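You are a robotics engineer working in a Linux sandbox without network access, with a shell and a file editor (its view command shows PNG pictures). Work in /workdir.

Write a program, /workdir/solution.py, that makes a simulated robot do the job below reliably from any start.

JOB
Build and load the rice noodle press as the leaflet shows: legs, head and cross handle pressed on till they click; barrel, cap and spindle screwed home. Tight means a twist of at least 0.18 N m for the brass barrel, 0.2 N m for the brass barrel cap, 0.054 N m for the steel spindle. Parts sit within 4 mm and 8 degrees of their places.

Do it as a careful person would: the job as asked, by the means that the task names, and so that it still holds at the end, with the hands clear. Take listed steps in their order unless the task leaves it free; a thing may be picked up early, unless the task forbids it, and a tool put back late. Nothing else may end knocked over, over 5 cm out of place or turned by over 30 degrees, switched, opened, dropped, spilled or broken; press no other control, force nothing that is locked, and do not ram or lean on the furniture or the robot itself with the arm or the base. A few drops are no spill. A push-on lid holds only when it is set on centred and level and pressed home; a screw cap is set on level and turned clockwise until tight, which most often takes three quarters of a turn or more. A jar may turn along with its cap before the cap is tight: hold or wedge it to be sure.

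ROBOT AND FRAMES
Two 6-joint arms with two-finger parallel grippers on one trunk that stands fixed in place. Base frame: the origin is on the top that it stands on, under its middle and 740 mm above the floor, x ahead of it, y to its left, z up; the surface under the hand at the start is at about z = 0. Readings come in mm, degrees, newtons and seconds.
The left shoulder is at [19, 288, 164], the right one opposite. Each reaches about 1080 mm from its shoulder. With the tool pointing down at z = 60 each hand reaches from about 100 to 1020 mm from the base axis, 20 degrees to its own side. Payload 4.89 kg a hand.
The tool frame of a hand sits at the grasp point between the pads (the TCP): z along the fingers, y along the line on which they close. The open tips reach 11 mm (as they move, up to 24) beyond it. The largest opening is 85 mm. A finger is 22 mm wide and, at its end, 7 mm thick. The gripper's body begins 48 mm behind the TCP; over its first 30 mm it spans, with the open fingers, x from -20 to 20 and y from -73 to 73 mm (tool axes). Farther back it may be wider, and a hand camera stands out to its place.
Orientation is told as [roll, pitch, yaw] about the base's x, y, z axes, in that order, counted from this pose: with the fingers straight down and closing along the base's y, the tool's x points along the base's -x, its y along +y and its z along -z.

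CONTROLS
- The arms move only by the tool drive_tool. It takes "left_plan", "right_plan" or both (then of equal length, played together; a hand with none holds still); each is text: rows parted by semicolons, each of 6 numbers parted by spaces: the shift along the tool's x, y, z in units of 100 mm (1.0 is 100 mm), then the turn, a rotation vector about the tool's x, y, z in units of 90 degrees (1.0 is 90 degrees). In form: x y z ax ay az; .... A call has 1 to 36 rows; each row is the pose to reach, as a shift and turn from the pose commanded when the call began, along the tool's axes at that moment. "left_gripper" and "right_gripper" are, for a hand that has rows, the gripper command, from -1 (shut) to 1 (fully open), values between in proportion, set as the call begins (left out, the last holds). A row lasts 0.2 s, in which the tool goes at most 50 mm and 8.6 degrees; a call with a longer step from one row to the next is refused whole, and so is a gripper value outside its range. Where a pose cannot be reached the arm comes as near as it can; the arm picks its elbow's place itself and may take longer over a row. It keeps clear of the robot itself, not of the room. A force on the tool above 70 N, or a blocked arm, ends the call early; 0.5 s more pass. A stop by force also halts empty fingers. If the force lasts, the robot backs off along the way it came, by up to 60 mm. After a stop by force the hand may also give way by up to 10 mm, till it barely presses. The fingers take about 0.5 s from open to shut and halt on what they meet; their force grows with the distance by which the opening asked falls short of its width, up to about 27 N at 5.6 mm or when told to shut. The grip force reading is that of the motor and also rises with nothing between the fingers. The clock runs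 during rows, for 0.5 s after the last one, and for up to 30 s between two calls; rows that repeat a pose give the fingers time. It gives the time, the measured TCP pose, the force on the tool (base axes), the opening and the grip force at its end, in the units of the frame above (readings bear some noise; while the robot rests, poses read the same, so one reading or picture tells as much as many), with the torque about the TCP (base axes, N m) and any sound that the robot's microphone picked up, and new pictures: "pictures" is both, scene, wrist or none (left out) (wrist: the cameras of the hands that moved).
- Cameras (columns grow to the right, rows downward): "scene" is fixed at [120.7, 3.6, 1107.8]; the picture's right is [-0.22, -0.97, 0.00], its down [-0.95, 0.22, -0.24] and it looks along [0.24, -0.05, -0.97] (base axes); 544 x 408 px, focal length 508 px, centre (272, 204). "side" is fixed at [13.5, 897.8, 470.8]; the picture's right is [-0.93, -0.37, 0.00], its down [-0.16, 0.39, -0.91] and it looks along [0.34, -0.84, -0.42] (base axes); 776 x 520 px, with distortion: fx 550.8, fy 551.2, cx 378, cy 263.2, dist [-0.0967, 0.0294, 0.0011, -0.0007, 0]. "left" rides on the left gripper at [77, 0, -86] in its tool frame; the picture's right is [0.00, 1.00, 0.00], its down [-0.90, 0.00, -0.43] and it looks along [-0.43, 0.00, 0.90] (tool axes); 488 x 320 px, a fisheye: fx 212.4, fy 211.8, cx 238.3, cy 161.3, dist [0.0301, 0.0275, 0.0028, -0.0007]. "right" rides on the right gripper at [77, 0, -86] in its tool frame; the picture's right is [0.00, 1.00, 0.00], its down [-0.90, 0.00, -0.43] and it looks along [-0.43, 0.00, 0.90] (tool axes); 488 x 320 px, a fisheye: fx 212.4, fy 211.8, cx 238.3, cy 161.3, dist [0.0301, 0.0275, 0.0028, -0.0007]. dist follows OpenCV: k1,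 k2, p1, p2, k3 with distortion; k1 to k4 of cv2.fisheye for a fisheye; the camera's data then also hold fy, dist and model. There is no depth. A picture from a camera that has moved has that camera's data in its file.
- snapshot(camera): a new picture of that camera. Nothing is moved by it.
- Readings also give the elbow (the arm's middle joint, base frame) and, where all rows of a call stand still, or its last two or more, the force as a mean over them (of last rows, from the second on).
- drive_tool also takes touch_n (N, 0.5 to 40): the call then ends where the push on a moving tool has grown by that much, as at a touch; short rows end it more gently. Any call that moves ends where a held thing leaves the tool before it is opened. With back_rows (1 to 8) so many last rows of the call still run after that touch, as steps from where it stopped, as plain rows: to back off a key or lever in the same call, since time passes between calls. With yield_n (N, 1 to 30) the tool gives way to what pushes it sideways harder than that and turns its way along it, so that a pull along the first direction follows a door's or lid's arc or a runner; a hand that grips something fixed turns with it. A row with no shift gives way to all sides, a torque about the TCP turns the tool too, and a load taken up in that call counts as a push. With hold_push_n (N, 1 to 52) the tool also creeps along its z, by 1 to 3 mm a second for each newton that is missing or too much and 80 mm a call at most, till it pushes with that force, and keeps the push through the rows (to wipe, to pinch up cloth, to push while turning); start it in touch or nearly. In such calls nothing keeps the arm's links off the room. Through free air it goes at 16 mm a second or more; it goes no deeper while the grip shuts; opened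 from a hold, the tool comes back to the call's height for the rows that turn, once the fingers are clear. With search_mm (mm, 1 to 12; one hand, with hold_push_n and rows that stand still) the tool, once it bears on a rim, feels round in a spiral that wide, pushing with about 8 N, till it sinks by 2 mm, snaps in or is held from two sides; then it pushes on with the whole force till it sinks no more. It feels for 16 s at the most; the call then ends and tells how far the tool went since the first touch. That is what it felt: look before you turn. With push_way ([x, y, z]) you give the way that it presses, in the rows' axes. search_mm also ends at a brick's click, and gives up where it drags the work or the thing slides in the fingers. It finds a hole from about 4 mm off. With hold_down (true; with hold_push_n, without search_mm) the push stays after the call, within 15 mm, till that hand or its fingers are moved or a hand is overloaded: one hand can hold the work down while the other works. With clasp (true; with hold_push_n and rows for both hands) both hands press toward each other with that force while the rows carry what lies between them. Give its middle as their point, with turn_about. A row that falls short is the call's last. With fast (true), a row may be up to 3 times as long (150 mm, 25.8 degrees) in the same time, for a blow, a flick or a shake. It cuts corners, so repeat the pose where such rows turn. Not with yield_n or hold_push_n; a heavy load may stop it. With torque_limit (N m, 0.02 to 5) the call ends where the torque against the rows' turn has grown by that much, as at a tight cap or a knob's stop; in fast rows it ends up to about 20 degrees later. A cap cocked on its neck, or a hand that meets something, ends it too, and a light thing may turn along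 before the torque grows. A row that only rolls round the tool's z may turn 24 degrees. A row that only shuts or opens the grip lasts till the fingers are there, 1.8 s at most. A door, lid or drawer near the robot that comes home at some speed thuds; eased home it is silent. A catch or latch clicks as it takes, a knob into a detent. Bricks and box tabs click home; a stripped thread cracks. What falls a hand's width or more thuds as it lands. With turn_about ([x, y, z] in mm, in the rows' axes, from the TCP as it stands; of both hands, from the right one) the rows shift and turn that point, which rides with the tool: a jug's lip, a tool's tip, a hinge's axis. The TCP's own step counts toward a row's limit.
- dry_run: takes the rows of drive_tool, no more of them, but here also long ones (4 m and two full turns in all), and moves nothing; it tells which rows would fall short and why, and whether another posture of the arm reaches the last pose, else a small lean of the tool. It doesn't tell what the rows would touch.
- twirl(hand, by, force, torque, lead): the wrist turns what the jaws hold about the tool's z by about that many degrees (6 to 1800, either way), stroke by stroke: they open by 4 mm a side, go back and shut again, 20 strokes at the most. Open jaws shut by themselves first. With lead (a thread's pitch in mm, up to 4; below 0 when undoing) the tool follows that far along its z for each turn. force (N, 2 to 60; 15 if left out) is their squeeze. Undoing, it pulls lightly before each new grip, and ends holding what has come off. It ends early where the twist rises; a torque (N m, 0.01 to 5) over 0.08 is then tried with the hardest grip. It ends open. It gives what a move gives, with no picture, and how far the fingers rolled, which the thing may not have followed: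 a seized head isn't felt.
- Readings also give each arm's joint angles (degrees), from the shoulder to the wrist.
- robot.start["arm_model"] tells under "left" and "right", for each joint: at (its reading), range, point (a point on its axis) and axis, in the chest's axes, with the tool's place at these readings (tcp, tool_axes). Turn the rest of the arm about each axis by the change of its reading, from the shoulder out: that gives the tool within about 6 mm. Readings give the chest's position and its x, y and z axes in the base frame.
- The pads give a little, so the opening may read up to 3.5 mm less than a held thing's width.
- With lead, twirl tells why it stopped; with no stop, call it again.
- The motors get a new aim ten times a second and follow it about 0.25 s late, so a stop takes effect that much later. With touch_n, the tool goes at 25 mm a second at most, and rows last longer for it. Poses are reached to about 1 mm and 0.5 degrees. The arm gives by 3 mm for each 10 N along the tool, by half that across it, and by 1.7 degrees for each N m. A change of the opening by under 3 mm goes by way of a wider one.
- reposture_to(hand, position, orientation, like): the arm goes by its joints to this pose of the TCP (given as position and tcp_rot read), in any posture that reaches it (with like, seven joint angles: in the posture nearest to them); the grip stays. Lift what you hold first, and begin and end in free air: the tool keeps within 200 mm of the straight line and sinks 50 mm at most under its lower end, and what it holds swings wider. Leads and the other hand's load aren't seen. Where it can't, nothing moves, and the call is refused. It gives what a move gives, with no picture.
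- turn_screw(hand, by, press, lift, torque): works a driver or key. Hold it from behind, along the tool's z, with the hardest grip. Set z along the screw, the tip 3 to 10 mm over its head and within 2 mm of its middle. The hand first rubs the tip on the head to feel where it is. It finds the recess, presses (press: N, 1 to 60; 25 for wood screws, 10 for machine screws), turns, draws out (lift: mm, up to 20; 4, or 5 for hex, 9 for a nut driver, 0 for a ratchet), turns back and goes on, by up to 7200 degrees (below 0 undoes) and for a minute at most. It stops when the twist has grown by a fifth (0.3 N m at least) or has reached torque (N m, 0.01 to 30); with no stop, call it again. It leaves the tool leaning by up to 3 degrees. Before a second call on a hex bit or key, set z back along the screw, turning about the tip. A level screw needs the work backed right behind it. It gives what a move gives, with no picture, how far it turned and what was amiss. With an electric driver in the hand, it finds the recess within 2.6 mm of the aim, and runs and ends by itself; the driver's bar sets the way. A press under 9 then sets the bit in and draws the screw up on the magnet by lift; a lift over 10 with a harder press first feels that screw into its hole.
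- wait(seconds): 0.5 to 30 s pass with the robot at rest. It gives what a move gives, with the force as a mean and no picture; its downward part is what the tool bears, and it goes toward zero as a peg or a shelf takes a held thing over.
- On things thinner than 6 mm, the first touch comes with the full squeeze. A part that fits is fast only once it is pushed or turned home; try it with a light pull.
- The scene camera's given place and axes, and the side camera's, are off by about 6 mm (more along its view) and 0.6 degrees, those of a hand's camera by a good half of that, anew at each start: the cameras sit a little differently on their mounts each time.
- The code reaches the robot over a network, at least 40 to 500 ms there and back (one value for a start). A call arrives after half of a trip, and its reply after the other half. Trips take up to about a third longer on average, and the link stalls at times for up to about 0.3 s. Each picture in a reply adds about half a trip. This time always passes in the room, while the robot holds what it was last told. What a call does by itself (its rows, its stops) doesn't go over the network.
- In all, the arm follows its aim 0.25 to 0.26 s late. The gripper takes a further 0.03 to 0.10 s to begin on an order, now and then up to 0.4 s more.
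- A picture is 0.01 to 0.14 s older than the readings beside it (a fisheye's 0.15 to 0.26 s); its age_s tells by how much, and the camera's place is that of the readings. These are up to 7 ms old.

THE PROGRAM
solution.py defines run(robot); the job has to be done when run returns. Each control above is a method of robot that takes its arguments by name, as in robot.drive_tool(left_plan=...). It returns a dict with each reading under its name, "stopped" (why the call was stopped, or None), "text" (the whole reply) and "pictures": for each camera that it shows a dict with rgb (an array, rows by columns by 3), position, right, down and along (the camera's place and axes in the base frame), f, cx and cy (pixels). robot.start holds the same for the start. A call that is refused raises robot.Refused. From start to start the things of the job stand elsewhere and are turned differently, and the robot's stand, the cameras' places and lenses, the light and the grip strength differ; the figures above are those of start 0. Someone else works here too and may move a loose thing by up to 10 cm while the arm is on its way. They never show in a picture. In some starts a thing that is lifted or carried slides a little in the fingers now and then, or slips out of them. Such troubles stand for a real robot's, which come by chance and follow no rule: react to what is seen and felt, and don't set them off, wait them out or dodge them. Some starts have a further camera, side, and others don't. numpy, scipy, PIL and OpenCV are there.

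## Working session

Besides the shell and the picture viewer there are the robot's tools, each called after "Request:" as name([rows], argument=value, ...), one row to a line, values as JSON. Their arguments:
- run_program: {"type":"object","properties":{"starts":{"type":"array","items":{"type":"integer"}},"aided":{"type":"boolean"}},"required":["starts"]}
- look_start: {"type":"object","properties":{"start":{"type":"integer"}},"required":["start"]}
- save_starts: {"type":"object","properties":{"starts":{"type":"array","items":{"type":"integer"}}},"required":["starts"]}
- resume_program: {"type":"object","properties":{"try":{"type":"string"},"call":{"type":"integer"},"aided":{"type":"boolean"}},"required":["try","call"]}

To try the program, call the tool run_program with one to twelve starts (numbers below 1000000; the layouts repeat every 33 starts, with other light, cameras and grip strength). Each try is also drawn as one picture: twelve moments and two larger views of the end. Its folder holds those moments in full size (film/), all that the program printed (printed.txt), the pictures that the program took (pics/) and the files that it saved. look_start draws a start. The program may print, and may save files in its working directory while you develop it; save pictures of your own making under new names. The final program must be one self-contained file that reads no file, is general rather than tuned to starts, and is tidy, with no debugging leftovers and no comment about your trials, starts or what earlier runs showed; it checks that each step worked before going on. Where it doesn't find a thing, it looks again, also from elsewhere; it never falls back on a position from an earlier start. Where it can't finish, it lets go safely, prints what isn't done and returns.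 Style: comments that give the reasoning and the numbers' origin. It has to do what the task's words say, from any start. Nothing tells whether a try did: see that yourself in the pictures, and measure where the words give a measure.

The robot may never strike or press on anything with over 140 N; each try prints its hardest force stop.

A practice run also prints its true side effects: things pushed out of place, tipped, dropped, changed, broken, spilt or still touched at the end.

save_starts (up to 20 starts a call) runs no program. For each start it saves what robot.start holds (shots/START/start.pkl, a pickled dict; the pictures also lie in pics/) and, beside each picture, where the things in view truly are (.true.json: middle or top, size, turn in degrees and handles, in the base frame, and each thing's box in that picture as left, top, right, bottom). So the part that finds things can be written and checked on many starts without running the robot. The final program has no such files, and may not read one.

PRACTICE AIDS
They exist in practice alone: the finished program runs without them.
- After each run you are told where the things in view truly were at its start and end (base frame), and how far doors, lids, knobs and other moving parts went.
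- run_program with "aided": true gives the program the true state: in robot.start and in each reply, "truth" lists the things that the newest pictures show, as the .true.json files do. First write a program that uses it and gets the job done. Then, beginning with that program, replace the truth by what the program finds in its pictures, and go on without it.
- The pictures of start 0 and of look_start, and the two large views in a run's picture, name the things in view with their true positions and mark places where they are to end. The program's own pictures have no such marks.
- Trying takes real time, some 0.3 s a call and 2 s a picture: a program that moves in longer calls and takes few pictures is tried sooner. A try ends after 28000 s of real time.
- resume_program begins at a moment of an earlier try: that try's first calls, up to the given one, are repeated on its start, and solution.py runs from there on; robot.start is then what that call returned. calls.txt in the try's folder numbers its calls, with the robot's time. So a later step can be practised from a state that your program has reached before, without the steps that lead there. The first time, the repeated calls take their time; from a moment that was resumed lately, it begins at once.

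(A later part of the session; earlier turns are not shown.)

```bash
cd /workdir; ls; wc -l src/*.py; cat dev/build.sh; cat dev/main_dev.py; cat dev/odd.sh
```

```text
dev
pics
runs
shots
solution.py
src
start0
truth.py
   223 src/s1_geometry.py
   221 src/s2_shapes.py
   431 src/s3_vision.py
   328 src/s4_motion.py
   210 src/s5_planning.py
   670 src/s6_job.py
  2083 total
#!/bin/bash
# usage: build.sh main.py [modules...]
cd /workdir; m=$1; shift
if [ $# -eq 0 ]; then cat src/s*.py > solution.py; else for k in "$@"; do cat src/s$k*.py; done > solution.py; fi
[ -n "$m" ] && [ "$m" != "-" ] && cat $m >> solution.py
python3 -c "import ast;ast.parse(open('/workdir/solution.py').read())" && wc -l solution.py; date


# ---- dev wrapper: logging only
import time as _time, pickle as _pickle, traceback as _tb
np.set_printoptions(precision=1,suppress=True,linewidth=170,legacy='1.25')
_SKIP=('clock','left_','right_','chest','left joints','right joints','taken','stops so far')
_NAME={'noodle press base':'base','noodle dish':'dish','pierced brass disc':'disc','rice dough roll':'dough','wooden piston':'piston','steel leg':'leg','three-armed press head':'head','brass barrel':'barrel','brass barrel cap':'cap','steel spindle':'spindle','cross handle':'handle','noodle press leaflet':'leaflet','press barrel board':'right board','press frame board':'left board'}
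_G={'truth':[],'views':[],'n':0,'clock':0,'snd':''}
def _log(*a):
    with open('log.txt','a') as f: f.write(' '.join(str(x) for x in a)+'\n')
def _note(*a):
    t=f'[{_G["n"]}|{_G["clock"]:.0f}] '+' '.join(str(x) for x in a); _log('*',t)
    with open('notes.txt','a') as f: f.write(t+'\n')
class _Logged:
    def __init__(s,robot): s.r=robot; s.start=robot.start; s.Refused=robot.Refused
    def __getattr__(s,name):
        def f(**a):
            _G['n']+=1
            short={k:(f'{v.count(";")+1}r[{" ".join("%.3g"%float(x) for x in v.split(";")[-1].split())}]' if k.endswith('_plan') else v) for k,v in a.items()}
            t0=_time.time()
            try: r=getattr(s.r,name)(**a)
            except Exception as e: _note('REFUSED',name,short,e); raise
            _G['clock']=r.get('clock') or _G['clock']
            if name=='snapshot': _G['truth']=r.get('truth') or []
            extra=[l[:150] for l in r.get('text','').split('\n') if not l.startswith(_SKIP)]
            _G['snd']+=''.join('+' if w=='snap' else '-' for w in re.findall('snap|pop',' '.join(l for l in r.get('text','').split('\n') if l.startswith('heard'))))
            x=[x for x in SIDES if x+'_plan' in a]
            _log(f'#{_G["n"]} t={r.get("clock")} r{_time.time()-t0:.1f}',name[:5],' '.join(f'{k}={v}' for k,v in short.items()),*[f'| {r[x+"_position"]} {r[x+"_tcp_rot"]} F{r[x+"_contact_force"]} T{r[x+"_torque"][2]} w{r[x+"_grip_width"]} f{r[x+"_finger_force"]}' for x in x],extra or '')
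            bad=[l for l in extra if any(w in l for w in('leant','blocked','out of reach','left the tool','thud','crack','above'))]
            if bad: _note('!!',bad)
            return r
        return f
def _err(th):
    c=[t for t in _G['truth'] if _NAME.get(t['name'])==th.kind]
    if not c: return ''
    def cen(t): return np.array(t['centre'])-(18*heading(t['yaw']+90) if th.kind=='head' else 0)
    t=min(c,key=lambda t:np.linalg.norm(cen(t)-th.centre)); return f'err{th.centre-cen(t)} tilt {tilt_of(th.pose):.0f}/{t["tilt"]}'
def _wrap(cls,name,after=None,before=None):
    old=getattr(cls,name)
    def new(s,*a,**k):
        b=before(s,*a,**k) if before else None
        r=old(s,*a,**k)
        if after: after(s,r,b,*a,**k)
        return r
    setattr(cls,name,new)
def _look(s,v,b):
    v.n=_G['n']; rec=dict(n=_G['n'],side=s.side,pic=dict(v.picture),tool=s.pose,opening=s.opening,depth=v.robot_depth.astype(np.float16),error=s.camera.error,table=s.camera.table,truth=_G['truth'],things={n:(t.kind,t.pose) for n,t in s.room.things.items()},load=s.load,hold=s.hold)
    with open('views.pkl','ab') as f: _pickle.dump(rec,f)
_wrap(Arm,'look',_look)
_wrap(Bench,'survey',lambda s,r,b:_note('survey',s.room.right_edge,s.room.left_edge,'doubted',s.doubted,[np.r_[a.camera.error[:3,3],turn_of(a.camera.error)] for a in s.arms],'; '.join(f'{n} {t.centre.round()} {t.score:.2f}'+(f' t{tilt_of(t.pose):.0f}' if t.play is LOOSE else '') for n,t in s.things.items())))
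_wrap(Bench,'search',lambda s,r,b,n:_note('found',n,s.things[n].centre,'%.2f'%s.things[n].score,'tilt %.0f'%tilt_of(s.things[n].pose),_err(s.things[n])),lambda s,n:_note('SEARCH',n))
_wrap(Bench,'inspect',lambda s,r,b,n:_note('inspect',n,'%.2f'%s.things[n].score,'tilt %.0f'%tilt_of(s.things[n].pose),_err(s.things[n])))
_wrap(Bench,'as_seen',lambda s,r,b,n,v:r is not None and (_note if r.score<.35 else _log)('  as_seen',n,'%.2f'%r.score,'moved %.1f'%gap(r.pose,s.things[n].pose),_err(s.things[n])))
_wrap(Bench,'confirm',lambda s,r,b,n,v:_note('confirm',n,'%.2f'%s.things[n].score,'moved %.1f'%gap(b,s.things[n].pose),_err(s.things[n])),lambda s,n,v:s.things[n].pose)
_wrap(Job,'plan',lambda s,r,b,n,sh:_note('PLAN',n,r[0].arm.side,tuple(r[0].grasp),'%.0f'%r[0].cost,'' if r[1] else 'STAGE') if r[0] else _note('SHOVE',n))
_wrap(Job,'grip',lambda s,r,b,a,t,w:r or _note('GRIP FAILED',a.opening,(inverse(t)@a.pose)[:3,3]))
_wrap(Bench,'fit_load',lambda s,r,b,a,v:_note('load','%.2f'%s.things[a.load].score,'' if r else 'UNCONFIRMED','d',(a.hold-b)[:3,3],turn_of(a.hold@inverse(b)),_err(s.things[a.load])),lambda s,a,v:a.hold)
_wrap(Job,'lower',lambda s,r,b,a,se:_note('lower',r,f'calls {_G["n"]-b} xyz',(a.pose-se)[:3,3],'clicked',s.readings['clicked']),lambda *a:_G['n'])
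_wrap(Job,'check_seated',lambda s,r,b,n,f=True:_note('seated' if r else 'NOT SEATED',n,_err(s.things[n]),'calls',_G['n']-b,'clicked',s.readings['clicked']),lambda *a:_G['n'])
_wrap(Job,'press',lambda s,r,b,p,o,f,*a:_note('press',p.round(),f,_G['snd'][b:],'->',s.readings['clicked']),lambda s,*a:len(_G['snd']))
_wrap(Job,'free_hands',None,lambda s,n,sl:_note('SLIP' if sl else 'TROUBLE',[(a.load,a.pose[:3,3]) for a in s.arms if a.load]))
_wrap(Job,'screw_home',lambda s,r,b,a,n:_note('screwed' if r else 'NOT TIGHT',n,'twists',_G.pop('tw',[]),'clicked',s.readings['clicked']))
_wrap(Arm,'twist',lambda s,r,b,w:_G.setdefault('tw',[]).append(round(float(r),2)))
_wrap(Job,'set_aside',None,lambda s,a,p=None:_note('ASIDE',a.load))
_oldinit=Trouble.__init__
Trouble.__init__=lambda s,t:(_oldinit(s,t),_note('RAISE',t))[0]
_run=run
def run(robot):
    t0=_time.time()
    try: _run(_Logged(robot))
    except Exception: _note('CRASH',_tb.format_exc()[-1500:]); print('CRASH')
    import resource,os; _note('END real %.0f cpu %.0f rss %d'%(_time.time()-t0,_time.process_time(),resource.getrusage(0).ru_maxrss/1024),os.uname()[1])
#!/bin/bash
# odd.sh run_dir [max lines]: the unusual notes of a run
grep -v "press \[\|confirm\|\] load [01].[0-9]*  d\|\] lower True\|\] seated\|survey\|SEARCH\|screwed\|PLAN.*) [0-9]* $\|RAISE.*slipped\|\] SLIP\|\] inspect" runs/$1/notes.txt | cut -c1-${3:-140} | head -${2:-16}
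```

```bash
cd /workdir; cat src/s6_job.py | head -420
```

```text
# ---------------------------------------------------------------------------------- the bench

# Tool place, pitch and yaw for the right hand's first look round; the left hand's are mirrored.
# The last two turn the camera about, which shows up the error of its mount.
SURVEY = [((440, -325, 260), 5, 0), ((370, -320, 220), 30, 0), ((350, -220, 220), 30, 0),
          ((420, -200, 250), 0, 0), ((350, -110, 220), 30, 0), ((400, -60, 250), 0, 0),
          ((330, -60, 160), -10, -70), ((330, -60, 160), 10, 130)]
LEGS = ("leg 1", "leg 2", "leg 3")
# The boards have holders for these parts; they are looked for there first.
POSTS = [(name, "left board", holder @ shift(0, 0, POST_LEVELS["leg"])) for name, holder in zip(LEGS, HOLDERS)] \
    + [(name, "right board", post @ shift(0, 0, POST_LEVELS[name]))
       for name, post in (("disc", DISC_POST), ("handle", HANDLE_POST))]
LEAFLET_ORDER = (*LEGS, "dish", "head", "disc", "barrel", "dough", "piston", "cap", "spindle", "handle")


def kind_of(name):
    return "leg" if name in LEGS else name


class Bench:
    """Keeps track of where things are, by looking with the hands' cameras."""

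    def __init__(self, robot):
        self.room, self.readings = Room(), dict(robot.start, clicked=0)
        self.things = self.room.things
        self.arms = [Arm(robot, side, self.room, self.readings) for side in SIDES]
        self.arms[0].other, self.arms[1].other = self.arms[::-1]
        self.built = {}  # the parts in the press, with their poses on the base
        self.doubted, self.fallen = set(), set()
        self.overview = []

    def others(self, name):
        return [thing for other, thing in self.things.items() if other not in self.doubted | {name}]

    def sweep(self, offset=0 * Z):
        views = []
        for arm in self.arms[::-1]:
            for place, pitch, yaw in SURVEY:
                mirror = MIRROR[arm.side]
                pose = tool_pose((place + offset) * mirror, 0, pitch, yaw * mirror[1])
                joints = solve_arm(arm.side, pose)
                if joints is None:
                    continue
                slack, things, _ = arm.clearance(joints, FULL_OPEN, planning=True)
                if slack[0] > 0 and things[0] > 25:
                    arm.travel(pose, None if arm.load else FULL_OPEN)
                    views.append(arm.look())
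        return views

    def votes(self, views, centre=400 * X, reach=900.0):
        """Votes over the table round a centre, and how likely a thing is at each of their places."""
        low = np.maximum(centre - reach, (30, self.room.right_edge, 0))
        high = np.minimum(centre + reach, (BACK_WALL, self.room.left_edge + 80, 0))
        votes = Votes(views, (*low[:2], 3), (*high[:2], 88), 4)
        places = votes.points[1]
        # Close to the wall or the leaflet, pale votes are most likely their own.
        return votes, np.clip(self.room.fixed_distance(places) / 30 - 0.3, 0, 1) \
            * (places[..., 1] < self.room.left_edge + 10) * (foot_distance(places) > FOOT_RADIUS)

    def survey(self):
        views = self.overview = self.sweep()
        for arm in self.arms:
            learn_table_colour([view for view in views if view.camera is arm.camera])
        self.room.right_edge, self.room.left_edge = table_edges(views)
        leaflet = find("leaflet", Votes(views, (400, -480, 10), (760, 480, 270), 12), [])
        if leaflet:
            self.things["leaflet"] = leaflet
        # The base and the boards are plain enough to be found with the cameras as given. Fitted in
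        # all views at once, they show the error of the mounts; then they are found anew.
        for least in (0.1, FAIR_SCORE):
            votes, allowed = self.votes(views)
            y = votes.points[0, ..., 1]
            found = {name: find(name, votes, self.others(name), allowed * side, least=least)
                     for name, side in (("base", True), ("left board", y > 0), ("right board", y < 0))}
            adjust([thing for thing in found.values() if thing], views,
                   cameras=[arm.camera for arm in self.arms], blurs=(4, 2, 1, 0.6))
        for name, thing in found.items():
            self.take_note(name, thing)
        for name, board, post in POSTS:
            if board in self.things:
                thing = Thing(kind_of(name), self.things[board].pose @ post)
                thing.views, near = list(views), nearest_views(thing, views, 4)
                adjust([thing], near, self.others(name))
                if rate(thing, near, self.others(name)) > FAIR_SCORE:
                    self.take_note(name, thing)
        # Large and distinct parts first, so that their votes don't mislead the search for the rest.
        for name in ("head", "dish", "barrel", "cap", "disc", "handle", "piston", "dough", "spindle", *LEGS):
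            if name not in self.things:
                self.take_note(name, find(kind_of(name), votes, self.others(name), allowed))

    def take_note(self, name, thing):
        """Keeps a thing's new pose, or with None comes to doubt the old. Returns which it was."""
        if thing is None:
            self.doubted.add(name)
            return False
        self.doubted.discard(name)
        old = self.things.get(name)
        if name == "base" and old:  # keep the sockets' numbers
            change = yaw_of(inverse(old.pose) @ thing.pose)
            thing.pose = thing.pose @ turn((wrap(change, 120) - change) * Z)
            for part, place in self.built.items():
                self.things[part].pose = thing.pose @ place
        elif thing.kind in ROLLERS and thing.kind != "spindle" and tilt_of(thing.pose) > 45:
            # The ends look alike, but only the barrel's top takes the cap. What has toppled points
            # away from where it stood, or from the board over whose edge it went.
            stood = old or self.things.get("left board" if thing.centre[1] > 0 else "right board", thing)
            top = old.pose[:3, 2] if old and tilt_of(old.pose) > 45 else thing.centre - stood.centre
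            if thing.pose[:3, 2] @ (top * (X + Y)) < 0:
                thing.pose = end_over_end(thing)
        self.things[name] = thing
        return True

    def look_at(self, target, views=(), distance=205.0, along=None):
        """A new view of the target from another direction than these views have, in a list."""
        seen_from = [unit(target - view.eye) for view in views]
        arms = [arm for arm in self.arms if arm.load] or self.arms
        choices = [(*arm.viewpoint(target, seen_from, distance, along), arm) for arm in arms]
        _, pose, arm = min(choices, key=lambda choice: choice[0])
        if pose is None:
            return []
        arm.travel(pose, None if arm.load else FULL_OPEN)
        return [arm.look()]

    def search_round(self, name, centre, reach, rounds):
        """Looks for a thing round a point, from two new sides in each round."""
        views = []
        for k in range(rounds):
            for _ in range(2):
                views += self.look_at(centre * (X + Y) + 20 * Z, views, 175 + reach / 2 + 40 * k)
            votes, allowed = self.votes(views, centre, reach + 60 * k)
            if views and self.take_note(name, find(kind_of(name), votes, self.others(name), allowed,
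                                                   name in self.fallen)):
                return True
        return False

    def search(self, name):
        """Looks for a thing round its last place; then all over the bench, and from near at
        whatever has its colour there."""
        kind, old, tried = kind_of(name), self.things.get(name), []
        if old and self.search_round(name, old.centre, 130 + old.radius, 2):
            return
        for offset in (0 * Z, np.array([40, -50, 30]), np.array([-20, 50, -20])):
            votes, allowed = self.votes(self.sweep(offset) if old or offset.any() else self.overview)
            if self.take_note(name, find(kind, votes, self.others(name), allowed, name in self.fallen)):
                return
            seeds = votes.seeds(kind, resting_poses(kind, name in self.fallen), allowed, self.others(name))
            new = (seed for seed in seeds if all(gap(seed.pose, pose) > 70 for pose in tried))
            for seed in itertools.islice(new, 3):
                tried.append(seed.pose)
                if self.search_round(name, seed.centre, 40 + seed.radius, 1):
                    return
        raise Lost(f"the {name} is nowhere to be seen")

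    def clear_doubts(self):
        for name in sorted(self.doubted, key=lambda name: (name not in FIXTURES, name)):
            self.search(name)

    def inspect(self, name):
        """Two near views from different sides tell how a leaning or lying part really lies."""
        thing, views = self.things[name], []
        for _ in range(2):
            views += self.look_at(thing.centre, views)
        if views:
            votes, allowed = self.votes(views, thing.centre, thing.radius + 30)
            fits = [fit_from(thing, views, self.others(name)),
                    find(thing.kind, votes, self.others(name), allowed, name in self.fallen)]
            fits = [fit for fit in fits if fit is not None and fit.score > FAIR_SCORE]
            if self.take_note(name, max(fits, key=lambda fit: fit.weight, default=None)) and name == "handle":
                self.find_socket()
        self.things[name].inspected = True

    def find_socket(self):
        """The handle's outline hardly tells which way up it lies; the dark socket in its foot does,
        seen from either side of the bar. If that shows nowhere, it is underneath."""
        handle, others = self.things["handle"], self.others("handle")
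        bar = handle.pose[:3, 0]
        aside, level = unit(np.cross(Z, bar)), shift(handle.centre)
        level[:3, :3] = np.array([bar, aside, np.cross(bar, aside)]).T
        views = [view for way in (aside, -aside) for view in self.look_at(handle.centre, along=way - Z)]
        trials = [Thing("handle", level @ turn(roll * X) @ shift(-handle.high / 2 * Z))
                  for roll in (0, 90, 180, 270)]
        for trial in trials:
            trial.play, trial.views = np.diag([2, 2, 2, 1, 1, 3]), views + handle.views
            adjust([trial], views + nearest_views(trial, handle.views, 2), others)
        # A true socket gives 0.05 or more, plain brass less than 0.
        darkness = [max([socket_darkness(trial, view) for view in views], default=0) for trial in trials]
        self.things["handle"] = trials[np.argmax([0.03, *darkness[1:]])]

    def as_seen(self, name, view):
        """The thing as this view alone places it, within a few mm of where it was; or None if
        too little of it would show."""
        thing, others = self.things[name], self.others(name)
        scans = scans_of(thing, [view], others, 2)
        if not scans or scans[0].count < 25 or scans[0].share < (0.25 if thing.kind in FIXTURES else 0.45):
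            return None
        trial = Thing(thing.kind, thing.pose)
        slide(trial, [view], others, grid(6, 6, 0, 2))
        adjust([trial], [view], others, blurs=(1.5, 0.7))
        rate(trial, [view], others)
        return trial

    def confirm(self, name, view):
        """Refines a thing's pose with a new view, or comes to doubt it. While it hasn't moved, the
        older views still hold."""
        thing, others, trial = self.things[name], self.others(name), self.as_seen(name, view)
        if trial is None:
            return
        still = Thing(thing.kind, thing.pose)
        still.play, still.views, still.inspected = thing.play, [view, *thing.views], thing.inspected
        adjust([still], [view] + nearest_views(still, thing.views, 2), others, blurs=(1.0, 0.6))
        trial.play, trial.views = thing.play, [view]
        best = still if rate(still, [view], others) > 0.75 * trial.score else trial
        self.take_note(name, best if best.score > POOR_SCORE else None)

    def has_gone(self, name, view):
        trial = self.as_seen(name, view)
        return trial is not None and trial.score < NO_SCORE

    def check_neighbours(self, name, view):
        """Anything near enough to have been moved into the hand's way has to be where it was."""
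        thing = self.things[name]
        for other, neighbour in list(self.things.items()):
            apart = np.linalg.norm(neighbour.centre - thing.centre) - neighbour.radius - thing.radius
            if other not in (name, "leaflet", *self.built) and apart < 130 and self.has_gone(other, view):
                self.doubted.add(other)

    def fit_load(self, arm, view):
        """Measures how the part sits in the fingers, and returns whether the view shows that. The
        pads centre it between them; along them it is off a little, unless it has slid or swung."""
        thing, others = self.things[arm.load], self.others(arm.load)
        closing, axis = arm.pose[:3, 1], thing.pose[:3, 0 if arm.width == BAR_WIDTH else 2]
        pivot = apply(arm.pose, (0, 0, tip_reach(arm.opening) - 6))
        axes = np.array([unit(np.cross(closing, axis)), closing, axis])
        moves = np.block([[axes, np.zeros((3, 3))],
                          [np.radians(np.cross(axes, thing.centre - pivot)), axes]]).T
        steps = np.array(list(itertools.product(range(-6, 7, 2), [0], range(-8, 7, 2), [0],
                                                range(-9, 10, 3), [0]))) @ moves.T
        spin = 1.0 * (thing.kind in ("head", "handle", "dish"))
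        nod = 3 if thing.kind == "dish" else 0.4  # only pinched at its wall

        def fitted(trial, spreads):
            trial.play = moves * spreads
            adjust([trial], [view], others)
            rate(trial, [view], others)
            return trial

        best = firm = fitted(Thing(thing.kind, thing.pose), (1, 0.3, 0.5, nod, 1.5, 2 * spin))
        for sinks, swings in (((0,), (0,)), ((0, 12, 24, 36), range(-45, 46, 15))):
            trials = [Thing(thing.kind, moved(thing.pose, pivot, np.r_[-sink * axis, swing * closing]))
                      for sink in sinks if sink < 0.6 * thing.high[2] for swing in swings]
            for trial in sorted(trials, key=lambda trial: -slide(trial, [view], others, steps))[:3]:
                fitted(trial, (4, 0.3, 5, nod, 8, 3 * spin))
                if trial.score > max(FAIR_SCORE, 1.25 * firm.score + 0.1) and trial.weight > best.weight:
                    best = trial
            if best.score > POOR_SCORE:
                break
        thing.pose, thing.score = best.pose, best.score
        arm.hold = inverse(arm.pose) @ best.pose
        return best.score > NO_SCORE


# ---------------------------------------------------------------------------------- the job

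STROKE = 174.0


class Job(Bench):
    goes = 0  # how many goes at the present part have failed

    def seats(self, name):
        """The poses on the base that the part may take."""
        part = PARTS[kind_of(name)]
        # The leaflet shows the handle square to the line from the middle to one leg.
        frame = SOCKETS[LEGS.index(name)] if name in LEGS else turn(90 * Z * (name == "handle"))
        return [frame @ shift(0, 0, part.seat) @ turn(yaw * Z) for yaw in range(0, 360, part.symmetry)]

    def plan(self, name, shunned):
        """A move into the press; failing that, to a free spot where the part is handier.
        Returns the plan, or None, and whether it leads into the press."""
        thing = self.things[name]
        ends = [thing.pose]
        if thing.kind in REVERSIBLE:
            ends = [end for end in (thing.pose, end_over_end(thing)) if end[2, 2] > -0.5]
        for in_press in (True, False):
            for thing.pose in ends:
                seats = [self.things["base"].pose @ seat for seat in self.seats(name)]
                for places in [seats] if in_press else handier_places(self.room, name):
                    plan = plan_move(self.arms, name, places, in_press, shunned)
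                    if plan.arm:
                        return plan, in_press
        return None, False

    def shove(self, name):
        """Pushes a part that can't be grasped where it is into the open."""
        arm, start, end = plan_shove(self.arms, name)
        arm.travel(start @ shift(0, 0, -HOVER), 0)
        if arm.line(start, 0.15, touch_n=5)["arrived"]:
            arm.line(end, 0.07, touch_n=8)
        arm.back_off(50)
        self.doubted.add(name)

    def take(self, name):
        """Picks the part up and returns the plan that it is held for."""
        shunned, kind = [], kind_of(name)
        for _ in range(10):
            self.clear_doubts()
            if not self.things[name].inspected and (self.things[name].play is LOOSE or name in self.fallen):
                self.inspect(name)
                continue
            plan, in_press = self.plan(name, shunned)
            if plan is None:
                self.shove(name)
                continue
            arm, grasp = plan.arm, grasp_pose(kind, plan.grasp)
            planned = self.things[name].pose @ grasp
            width = BAR_WIDTH if plan.grasp.hold in BAR_HOLDS else PARTS[kind].width
            try:
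                arm.travel(planned @ shift(0, 0, -HOVER), width + GAPE)
            except Trouble:
                shunned.append((arm.side, plan.grasp.tilt))
                continue
            view = arm.look()
            self.confirm(name, view)
            self.check_neighbours(name, view)
            tool = self.things[name].pose @ grasp
            if self.doubted or gap(tool, planned) > 8 or np.isinf(pick_costs(arm, name, [tool])[0]):
                continue
            if self.grip(arm, tool, width):
                arm.load, arm.hold, arm.width = name, inverse(grasp), width
                self.things[name].views = []
                self.lift(arm)
                return plan, in_press
            arm.set_opening(width + GAPE)
            arm.back_off()
            shunned.append((arm.side, plan.grasp.tilt))
            self.doubted.add(name)
        raise Trouble(f"the {name} could not be picked up")

    def grip(self, arm, tool, width):
        """Comes down round a part, feeling for anything in the way, and shuts the fingers."""
        arm.line(tool @ shift(0, 0, -HOVER + 15), 0.5, rest=0)
        if not arm.line(tool, 0.15, touch_n=6)["arrived"]:
            return False
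        arm.settle(tool)
        arm.set_opening(0)
        return self.holds(arm, width)

    def lift(self, arm):
        """A part that lies against an arm's foot would catch on it, so it is drawn 20 mm clear."""
        rims = self.things[arm.load].surface(4.0)
        foot = SHOULDER * MIRROR["left" if rims[0, 1] > 0 else "right"]
        outward = min((rims - foot) * (X + Y), key=np.linalg.norm)
        aside = unit(outward) * max(0, FOOT_RADIUS + 20 - np.linalg.norm(outward))
        arm.line(shift((5 if aside.any() else 20) * Z + aside) @ arm.aim, 0.2, rest=0)
        arm.line(shift(0, 0, 70) @ arm.aim, 0.5)
        self.check_hold(arm)

    def holds(self, arm, width):
        # Empty fingers read 0.2 mm, the dish's wall 4; the pads give by up to 3.5 mm.
        return abs(arm.opening - width) < 3.5 if width else 1.2 < arm.opening < 8

    def check_hold(self, arm):
        if not self.holds(arm, arm.width):
            raise Slipped(f"the {arm.load} has slipped out of the fingers")

    def let_go(self, arm):
        arm.load = None
        arm.set_opening(arm.width + (GAPE if arm.width == 0 else 10))
        arm.back_off()

    def bring(self, arm, name, seat):
        """Carries the part to just over its mate; returns the tool's pose with the part seated."""
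        part = PARTS[kind_of(name)]
        for _ in range(4):
            planned = self.things["base"].pose @ seat @ inverse(arm.hold)
            arm.travel(shift(0, 0, part.rim - part.seat + 45) @ planned)
            self.check_hold(arm)
            view = arm.look()
            if not self.fit_load(arm, view) and self.goes < 2:
                raise Trouble(f"the {name} is not in the fingers as it was taken")
            self.confirm("base", view)
            self.clear_doubts()
            base = self.things["base"].pose
            seated = base @ seat @ inverse(arm.hold)
            if gap(seated, planned) < 8 and turn_between(seated, planned) < 8:
                near = shift(0, 0, part.rim - part.seat + 5) @ seated
                arm.line(shift(0, 0, 12) @ near, 0.3, rest=0)
                if arm.line(near, 0.1, touch_n=4)["arrived"]:
                    arm.settle(near, 0.45)
                return seated
            seats = self.seats(name)
            costs = place_costs(arm, name, [base @ other for other in seats], inverse(arm.hold), True)
            if np.isinf(costs).all():
                raise Trouble(f"the {name} can't be put in as it is held")
            seat = seats[np.argmin(costs + [0.2 * turn_between(seat, other) for other in seats])]
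        raise Trouble("the press is not where it was seen")

    def lower(self, arm, seated):
        """Lowers the part until it touches or is as deep as the fingers can take it. If it bears
        on the rim, it feels for the hole. Returns whether it is in."""
        kind = kind_of(arm.load)
        goal = seated[2, 3] + let_go_height(kind, inverse(arm.hold)) - PARTS[kind].seat
        touch, slack = 12 if kind in CLICKERS else 4, 6 if kind == "dish" else 3
        arm.line(shift(0, 0, goal - 3 - arm.pose[2, 3]) @ arm.aim, 0.06, touch_n=touch)
        if arm.pose[2, 3] > goal + slack and kind != "dish":
            arm.drive([arm.aim] * 3, hold_push_n=max(touch, 9), search_mm=3.5, push_way=arm.downward)
        self.check_hold(arm)
        return arm.pose[2, 3] < goal + slack

    def put_in(self, name):
        """One go at bringing a part from the bench into its place. Returns whether it is there."""
        plan, in_press = self.take(name)
        arm = plan.arm
        if not in_press:
            return self.set_aside(arm, plan.place)
        seat = self.nearest_seat(name, plan.place)
        for _ in range(3):
            if self.lower(arm, self.bring(arm, name, seat)):
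```

```bash
cd /workdir; sed -n 420,670p src/s6_job.py
```

```text
            if self.lower(arm, self.bring(arm, name, seat)):
                break
            seat = self.nearest_seat(name, self.things[name].pose)
            arm.line(shift(0, 0, 30) @ arm.aim, 0.2)
        else:
            return self.set_aside(arm)
        if name in THREADS:
            return self.check_seated(name, self.screw_home(arm, name))
        self.let_go(arm)
        return self.check_seated(name)

    def nearest_seat(self, name, pose):
        on_base = inverse(self.things["base"].pose) @ pose
        return min(self.seats(name), key=lambda seat: turn_between(seat, on_base))

    def set_aside(self, arm, place=None):
        """Puts the held part down on a free spot."""
        name, tool = arm.load, inverse(arm.hold)
        for places in handier_places(self.room, name) if place is None else ():
            places += [shift(0, 0, 10) @ other for other in places]  # should the fingers reach lower
            costs = place_costs(arm, name, places, tool, False)
            if np.isfinite(costs).any():
                place = places[np.argmin(costs + [5 * other[2, 3] for other in places])]
                break
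        if place is None:
            raise Trouble(f"there is no room to put the {name} down")
        arm.travel(shift(0, 0, 60) @ place @ tool)
        self.check_hold(arm)
        self.fit_load(arm, arm.look())
        arm.line(shift(0, 0, 15) @ place @ inverse(arm.hold), 0.3)
        arm.line(shift(0, 0, -22) @ arm.aim, 0.06, touch_n=3)
        self.let_go(arm)
        self.doubted.add(name)
        return False

    def check_seated(self, name, fast=True):
        """Looks whether the part that was let go at the press sits in its place. If it doesn't, it
        is noted where it is, or as lost. One that isn't fast counts as lying loose there."""
        views = [arm.look() for arm in self.arms if not arm.parked]
        if any(self.has_gone("base", view) for view in views):
            self.search("base")
        last, kind, others = self.things[name], kind_of(name), self.others(name)
        seat = self.nearest_seat(name, last.pose)
        place = self.things["base"].pose @ seat
        # Their mates centre most parts, and one that isn't in stands 7 mm higher at the least.
        within, slant = (6.5, 14) if kind == "dough" else (5, 9) if kind in SUNK else (4.5, 6)
        if kind == "dish":  # nothing centres it, so it is measured finely, from two sides
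            views, within = views + self.look_at(place[:3, 3], views), min(3.5, 2.6 + 0.3 * self.goes)
        if kind == "dough" and all(angle_between(view.eye - place[:3, 3], Z) > 20 for view in views):
            views += self.look_at(place[:3, 3] + 60 * Z, along=-Z)
        for attempt in range(4):
            seated = Thing(kind, place)
            seated.play = np.diag([2, 2, 2, 2, 2, 4])
            slide(seated, views, others, grid(yaw=20 * (kind == "handle")))
            adjust([seated], views, others)
            sits = rate(seated, views, others) > POOR_SCORE and tilt_of(seated.pose) < slant \
                and gap(seated.pose, place) < within
            best = seated
            if not sits or seated.score < 1.5 * FAIR_SCORE or not fast:
                tries = [Thing(kind, moved(pose, last.centre, np.r_[0, 0, 0, lean]))
                         for pose in (place, last.pose) for lean in (0 * Z, *15 * heading(np.arange(0, 360, 60)))]
                for near in sorted(tries, key=lambda near: -slide(near, views, others, grid(8, 8, 8)))[:3]:
                    near.play = LOOSE
                    adjust([near], views, others)
                    if rate(near, views, others) > FAIR_SCORE and near.weight > 1.3 * best.weight + 10:
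                        best, sits = near, gap(near.pose, place) < within and tilt_of(near.pose) < slant
            if sits and fast:
                self.things[name], self.built[name] = Thing(kind, place), seat
                return True
            if best.score > FAIR_SCORE and len(views) > 1:
                self.things[name], best.play, best.inspected, best.views = best, LOOSE, True, views
                if attempt > 1 or kind not in SUNK or gap(best.pose, place) > 45:
                    return False
                self.press(best.centre + best.high[2] / 2 * Z, 0, 4)  # it may just have caught on a rim
                views = []
            views += self.look_at(seated.centre, views)
        self.mislay(name)
        return False

    def mislay(self, name):
        """The part has fallen; it will be looked for from the spot under its last place."""
        thing = self.things[name]
        thing.pose = shift(0, 0, -lowest(thing)) @ thing.pose
        self.doubted.add(name)
        self.fallen.add(name)

    def screwing_pose(self, arm, name, axis):
        """The arm and the tool's pose, on the seated part, from which a whole stroke is free."""
        part, choices = PARTS[name], []
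        for other in self.arms:
            starts = [axis @ grasp_pose(name, Grasp(part.holds[0], azimuth, 0, 0))
                      for azimuth in range(0, 360, 15)]
            ways = [[shift(0, 0, 60) @ start] + [start @ turn(a * Z) for a in np.linspace(0, STROKE + 20, 7)]
                    for start in starts]
            costs = ways_cost(other, ways, part.width + 10, (name,)) + 30 * (other is not arm)
            choices.append((costs.min(), other, starts[costs.argmin()]))
        cost, arm, start = min(choices, key=lambda choice: choice[0])
        if np.isinf(cost):
            raise Trouble(f"there is no room to turn the {name}")
        return arm, start

    def screw_home(self, arm, name):
        """Starts the thread as the part is held, then turns it stroke by stroke. Returns whether it
        came tight at the thread's end; if it jams before, it is turned out again."""
        part, thread, pose = PARTS[name], THREADS[name], self.things[name].pose
        middle = (pose[:2, 3] + self.things["base"].pose[:2, 3]) / 2
        travel, turned, tight = 360 * thread.turns, 0.0, False
        rows = [pose @ turn(-angle * Z) @ inverse(pose) @ arm.aim
                for angle in np.linspace(0, FIRST_STROKE, 11)[1:]]
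        if np.isfinite(ways_cost(arm, [[arm.aim, *rows[3::3]]], part.width, (name,), 0)[0]):
            arm.drive(rows, hold_push_n=4, push_way=arm.downward)
            turned = FIRST_STROKE
        turner, home = self.screwing_pose(arm, name, shift(*middle, part.seat))
        if turner is not arm or angle_between(arm.aim[:3, 2], -Z) > 4:
            self.let_go(arm)
            turner.travel(shift(0, 0, HOVER) @ home, part.width + GAPE)
            turner.line(shift(0, 0, (travel - turned) * thread.pitch / 360) @ home, 0.2, touch_n=6)
        arm, arm.load = turner, None

        def stroke(angle, squeeze):
            """Takes a new grip and turns; returns the twist at the end, or None with no grip."""
            start = shift(0, 0, max(0, travel - turned) * thread.pitch / 360) @ home
            start = start @ turn(max(0, -angle) * Z)
            arm.set_opening(part.width + 9)
            back = (solve_arm(arm.side, start)[5] - arm.joints[5]) * MIRROR[arm.side][1]
            arm.roll(back, arm.aim[2, 3] - start[2, 3])
            if gap(arm.aim, start) > 2 or turn_between(start, arm.aim) > 1:
                arm.line(start, 0.2, rest=0)
            arm.settle(start)
            arm.set_opening(part.width - squeeze)
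            if not self.holds(arm, part.width):
                return None
            arm.roll(angle, angle * thread.pitch / 360 + 1)  # 1 mm more keeps a push of 3 N on it
            return arm.twist(thread.tight / 2)

        while turned < 1.6 * travel and not tight:
            angle = np.clip(abs(travel + 30 - turned), 50, STROKE)
            # The twist sags by a fifth before it is read. Short of a wide margin, the last strokes
            # are made with the whole squeeze.
            squeeze, margin = (thread.squeeze, 0.06) if turned < travel else (8, 0.015)
            twist = stroke(angle, squeeze)
            if twist is None:
                break
            tight, turned = twist > thread.tight + margin, turned + angle
        while tight and 0 < turned < 0.7 * travel and stroke(-STROKE, 8) is not None:
            turned -= STROKE
        self.things[name].pose = shift(*middle, part.seat + max(0, travel - turned) * thread.pitch / 360)
        arm.set_opening(part.width + 10)
        arm.back_off()
        return tight and turned > 0.7 * travel

    def press(self, point, opening, force):
        """Presses down on a point with the finger tips; slowly, as the stop takes 0.25 s."""
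        choices = []
        for arm in self.arms:
            for lean in (0, 12, 24, 36) if opening == 0 else (0,):
                tools = pointing_poses(point, opening, lean)
                ways = [[shift(0, 0, 4 + lean / 4) @ tool, shift(0, 0, 15) @ tool @ shift(0, 0, -35)]
                        for tool in tools]
                costs = ways_cost(arm, ways, opening) + lean
                for k in np.flatnonzero(np.isfinite(costs)):
                    far = np.abs(solve_arm(arm.side, tools[k]) - arm.joints).max()
                    choices.append((costs[k] + far / 4, arm, ways[k]))
                if np.isfinite(costs).any():
                    break
        if not choices:
            return
        _, arm, (near, away) = min(choices, key=lambda choice: choice[0])
        arm.travel(away, opening)
        arm.line(near, 0.3)
        # Driven straight down, the yielding arm shoves outward with a quarter of its push.
        inward = unit((SHOULDER * MIRROR[arm.side] - point) * (X + Y))
        arm.line(shift(14 * (0.17 * inward - Z)) @ near, 0.02, touch_n=force)
        arm.line(away, 0.3)

    def press_joints(self, rounds, check_all=False):
        """A push of 2 N from the side undoes a clicked joint, so screwing undoes most of them.
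        Each takes again at about 5 N, but only if that goes straight through it. They are pressed
        in turn until the count says that all hold, or, as a snap may go unheard, until two
        rounds have undone none. Returns whether it came to that."""
        joints = [name for name in self.built if kind_of(name) in CLICKERS]
        spots = [apply(self.things[name].pose, self.things[name].high * Z) for name in joints]
        if "head" in joints:  # on its spokes
            spots[3:4] = [apply(self.things["head"].pose @ spoke, (50, 0, 8.7)) for spoke in SPOKES[::-1]]
        quiet = 0
        for k, spot in enumerate(spots * rounds):
            clicked = self.readings["clicked"] = min(self.readings["clicked"], len(joints))
            if clicked == len(joints) and k >= 6 * check_all or quiet == 2 * len(spots):
                return True
            self.press(spot, 0, 7 if k // len(spots) % 2 else 4.5)
            quiet = quiet + 1 if self.readings["clicked"] >= clicked else 0
        return self.readings["clicked"] >= len(joints)

    def free_hands(self, name, slipped):
        """After a go at a part has gone wrong: empties the hands and finds out where the part is.
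        Returns whether it happens to sit in its place."""
        for arm in self.arms:
            arm.aim = arm.pose
        arm = next((arm for arm in self.arms if arm.load), None)
        if arm is None:
            self.doubted.add(name)
            return False
        arm.load = None if slipped else name
        if arm.pose[2, 3] < 300:
            arm.line(shift(0, 0, 30) @ arm.aim, 0.3)
        if not slipped:
            return self.set_aside(arm)
        if np.hypot(*(self.things[name].centre - self.things["base"].centre)[:2]) < 90:
            arm.set_opening(FULL_OPEN)
            return self.check_seated(name, name not in THREADS)
        self.mislay(name)
        return False

    def fit_part(self, name):
        trouble = None
        for self.goes in range(8):
            try:
                if trouble and self.free_hands(name, isinstance(trouble, Slipped)):
                    return
                trouble = None
                if self.put_in(name):
                    return
            except Lost:
                raise
            except Trouble as latest:
                trouble = latest
        raise trouble or Trouble(f"the {name} would not go into its place")

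    def build(self):
        self.survey()
        for name in LEAFLET_ORDER:
            self.fit_part(name)
            if name != "handle":
                self.press_joints(2)
        if not self.press_joints(12, check_all=True):
            raise Trouble("a clicked joint keeps coming loose")


def run(robot):
    job = Job(robot)
    try:
        job.build()
    except (Trouble, robot.Refused) as trouble:
        missing = [name for name in LEAFLET_ORDER if name not in job.built]
        print(f"Not done: {trouble}. Not yet in the press: {', '.join(missing) or 'nothing'}.")
        with contextlib.suppress(Trouble, robot.Refused):
            if any(arm.load for arm in job.arms):
                job.free_hands(missing[0], isinstance(trouble, Slipped))
    for arm in job.arms:
        with contextlib.suppress(Trouble, robot.Refused):
            arm.park()
```

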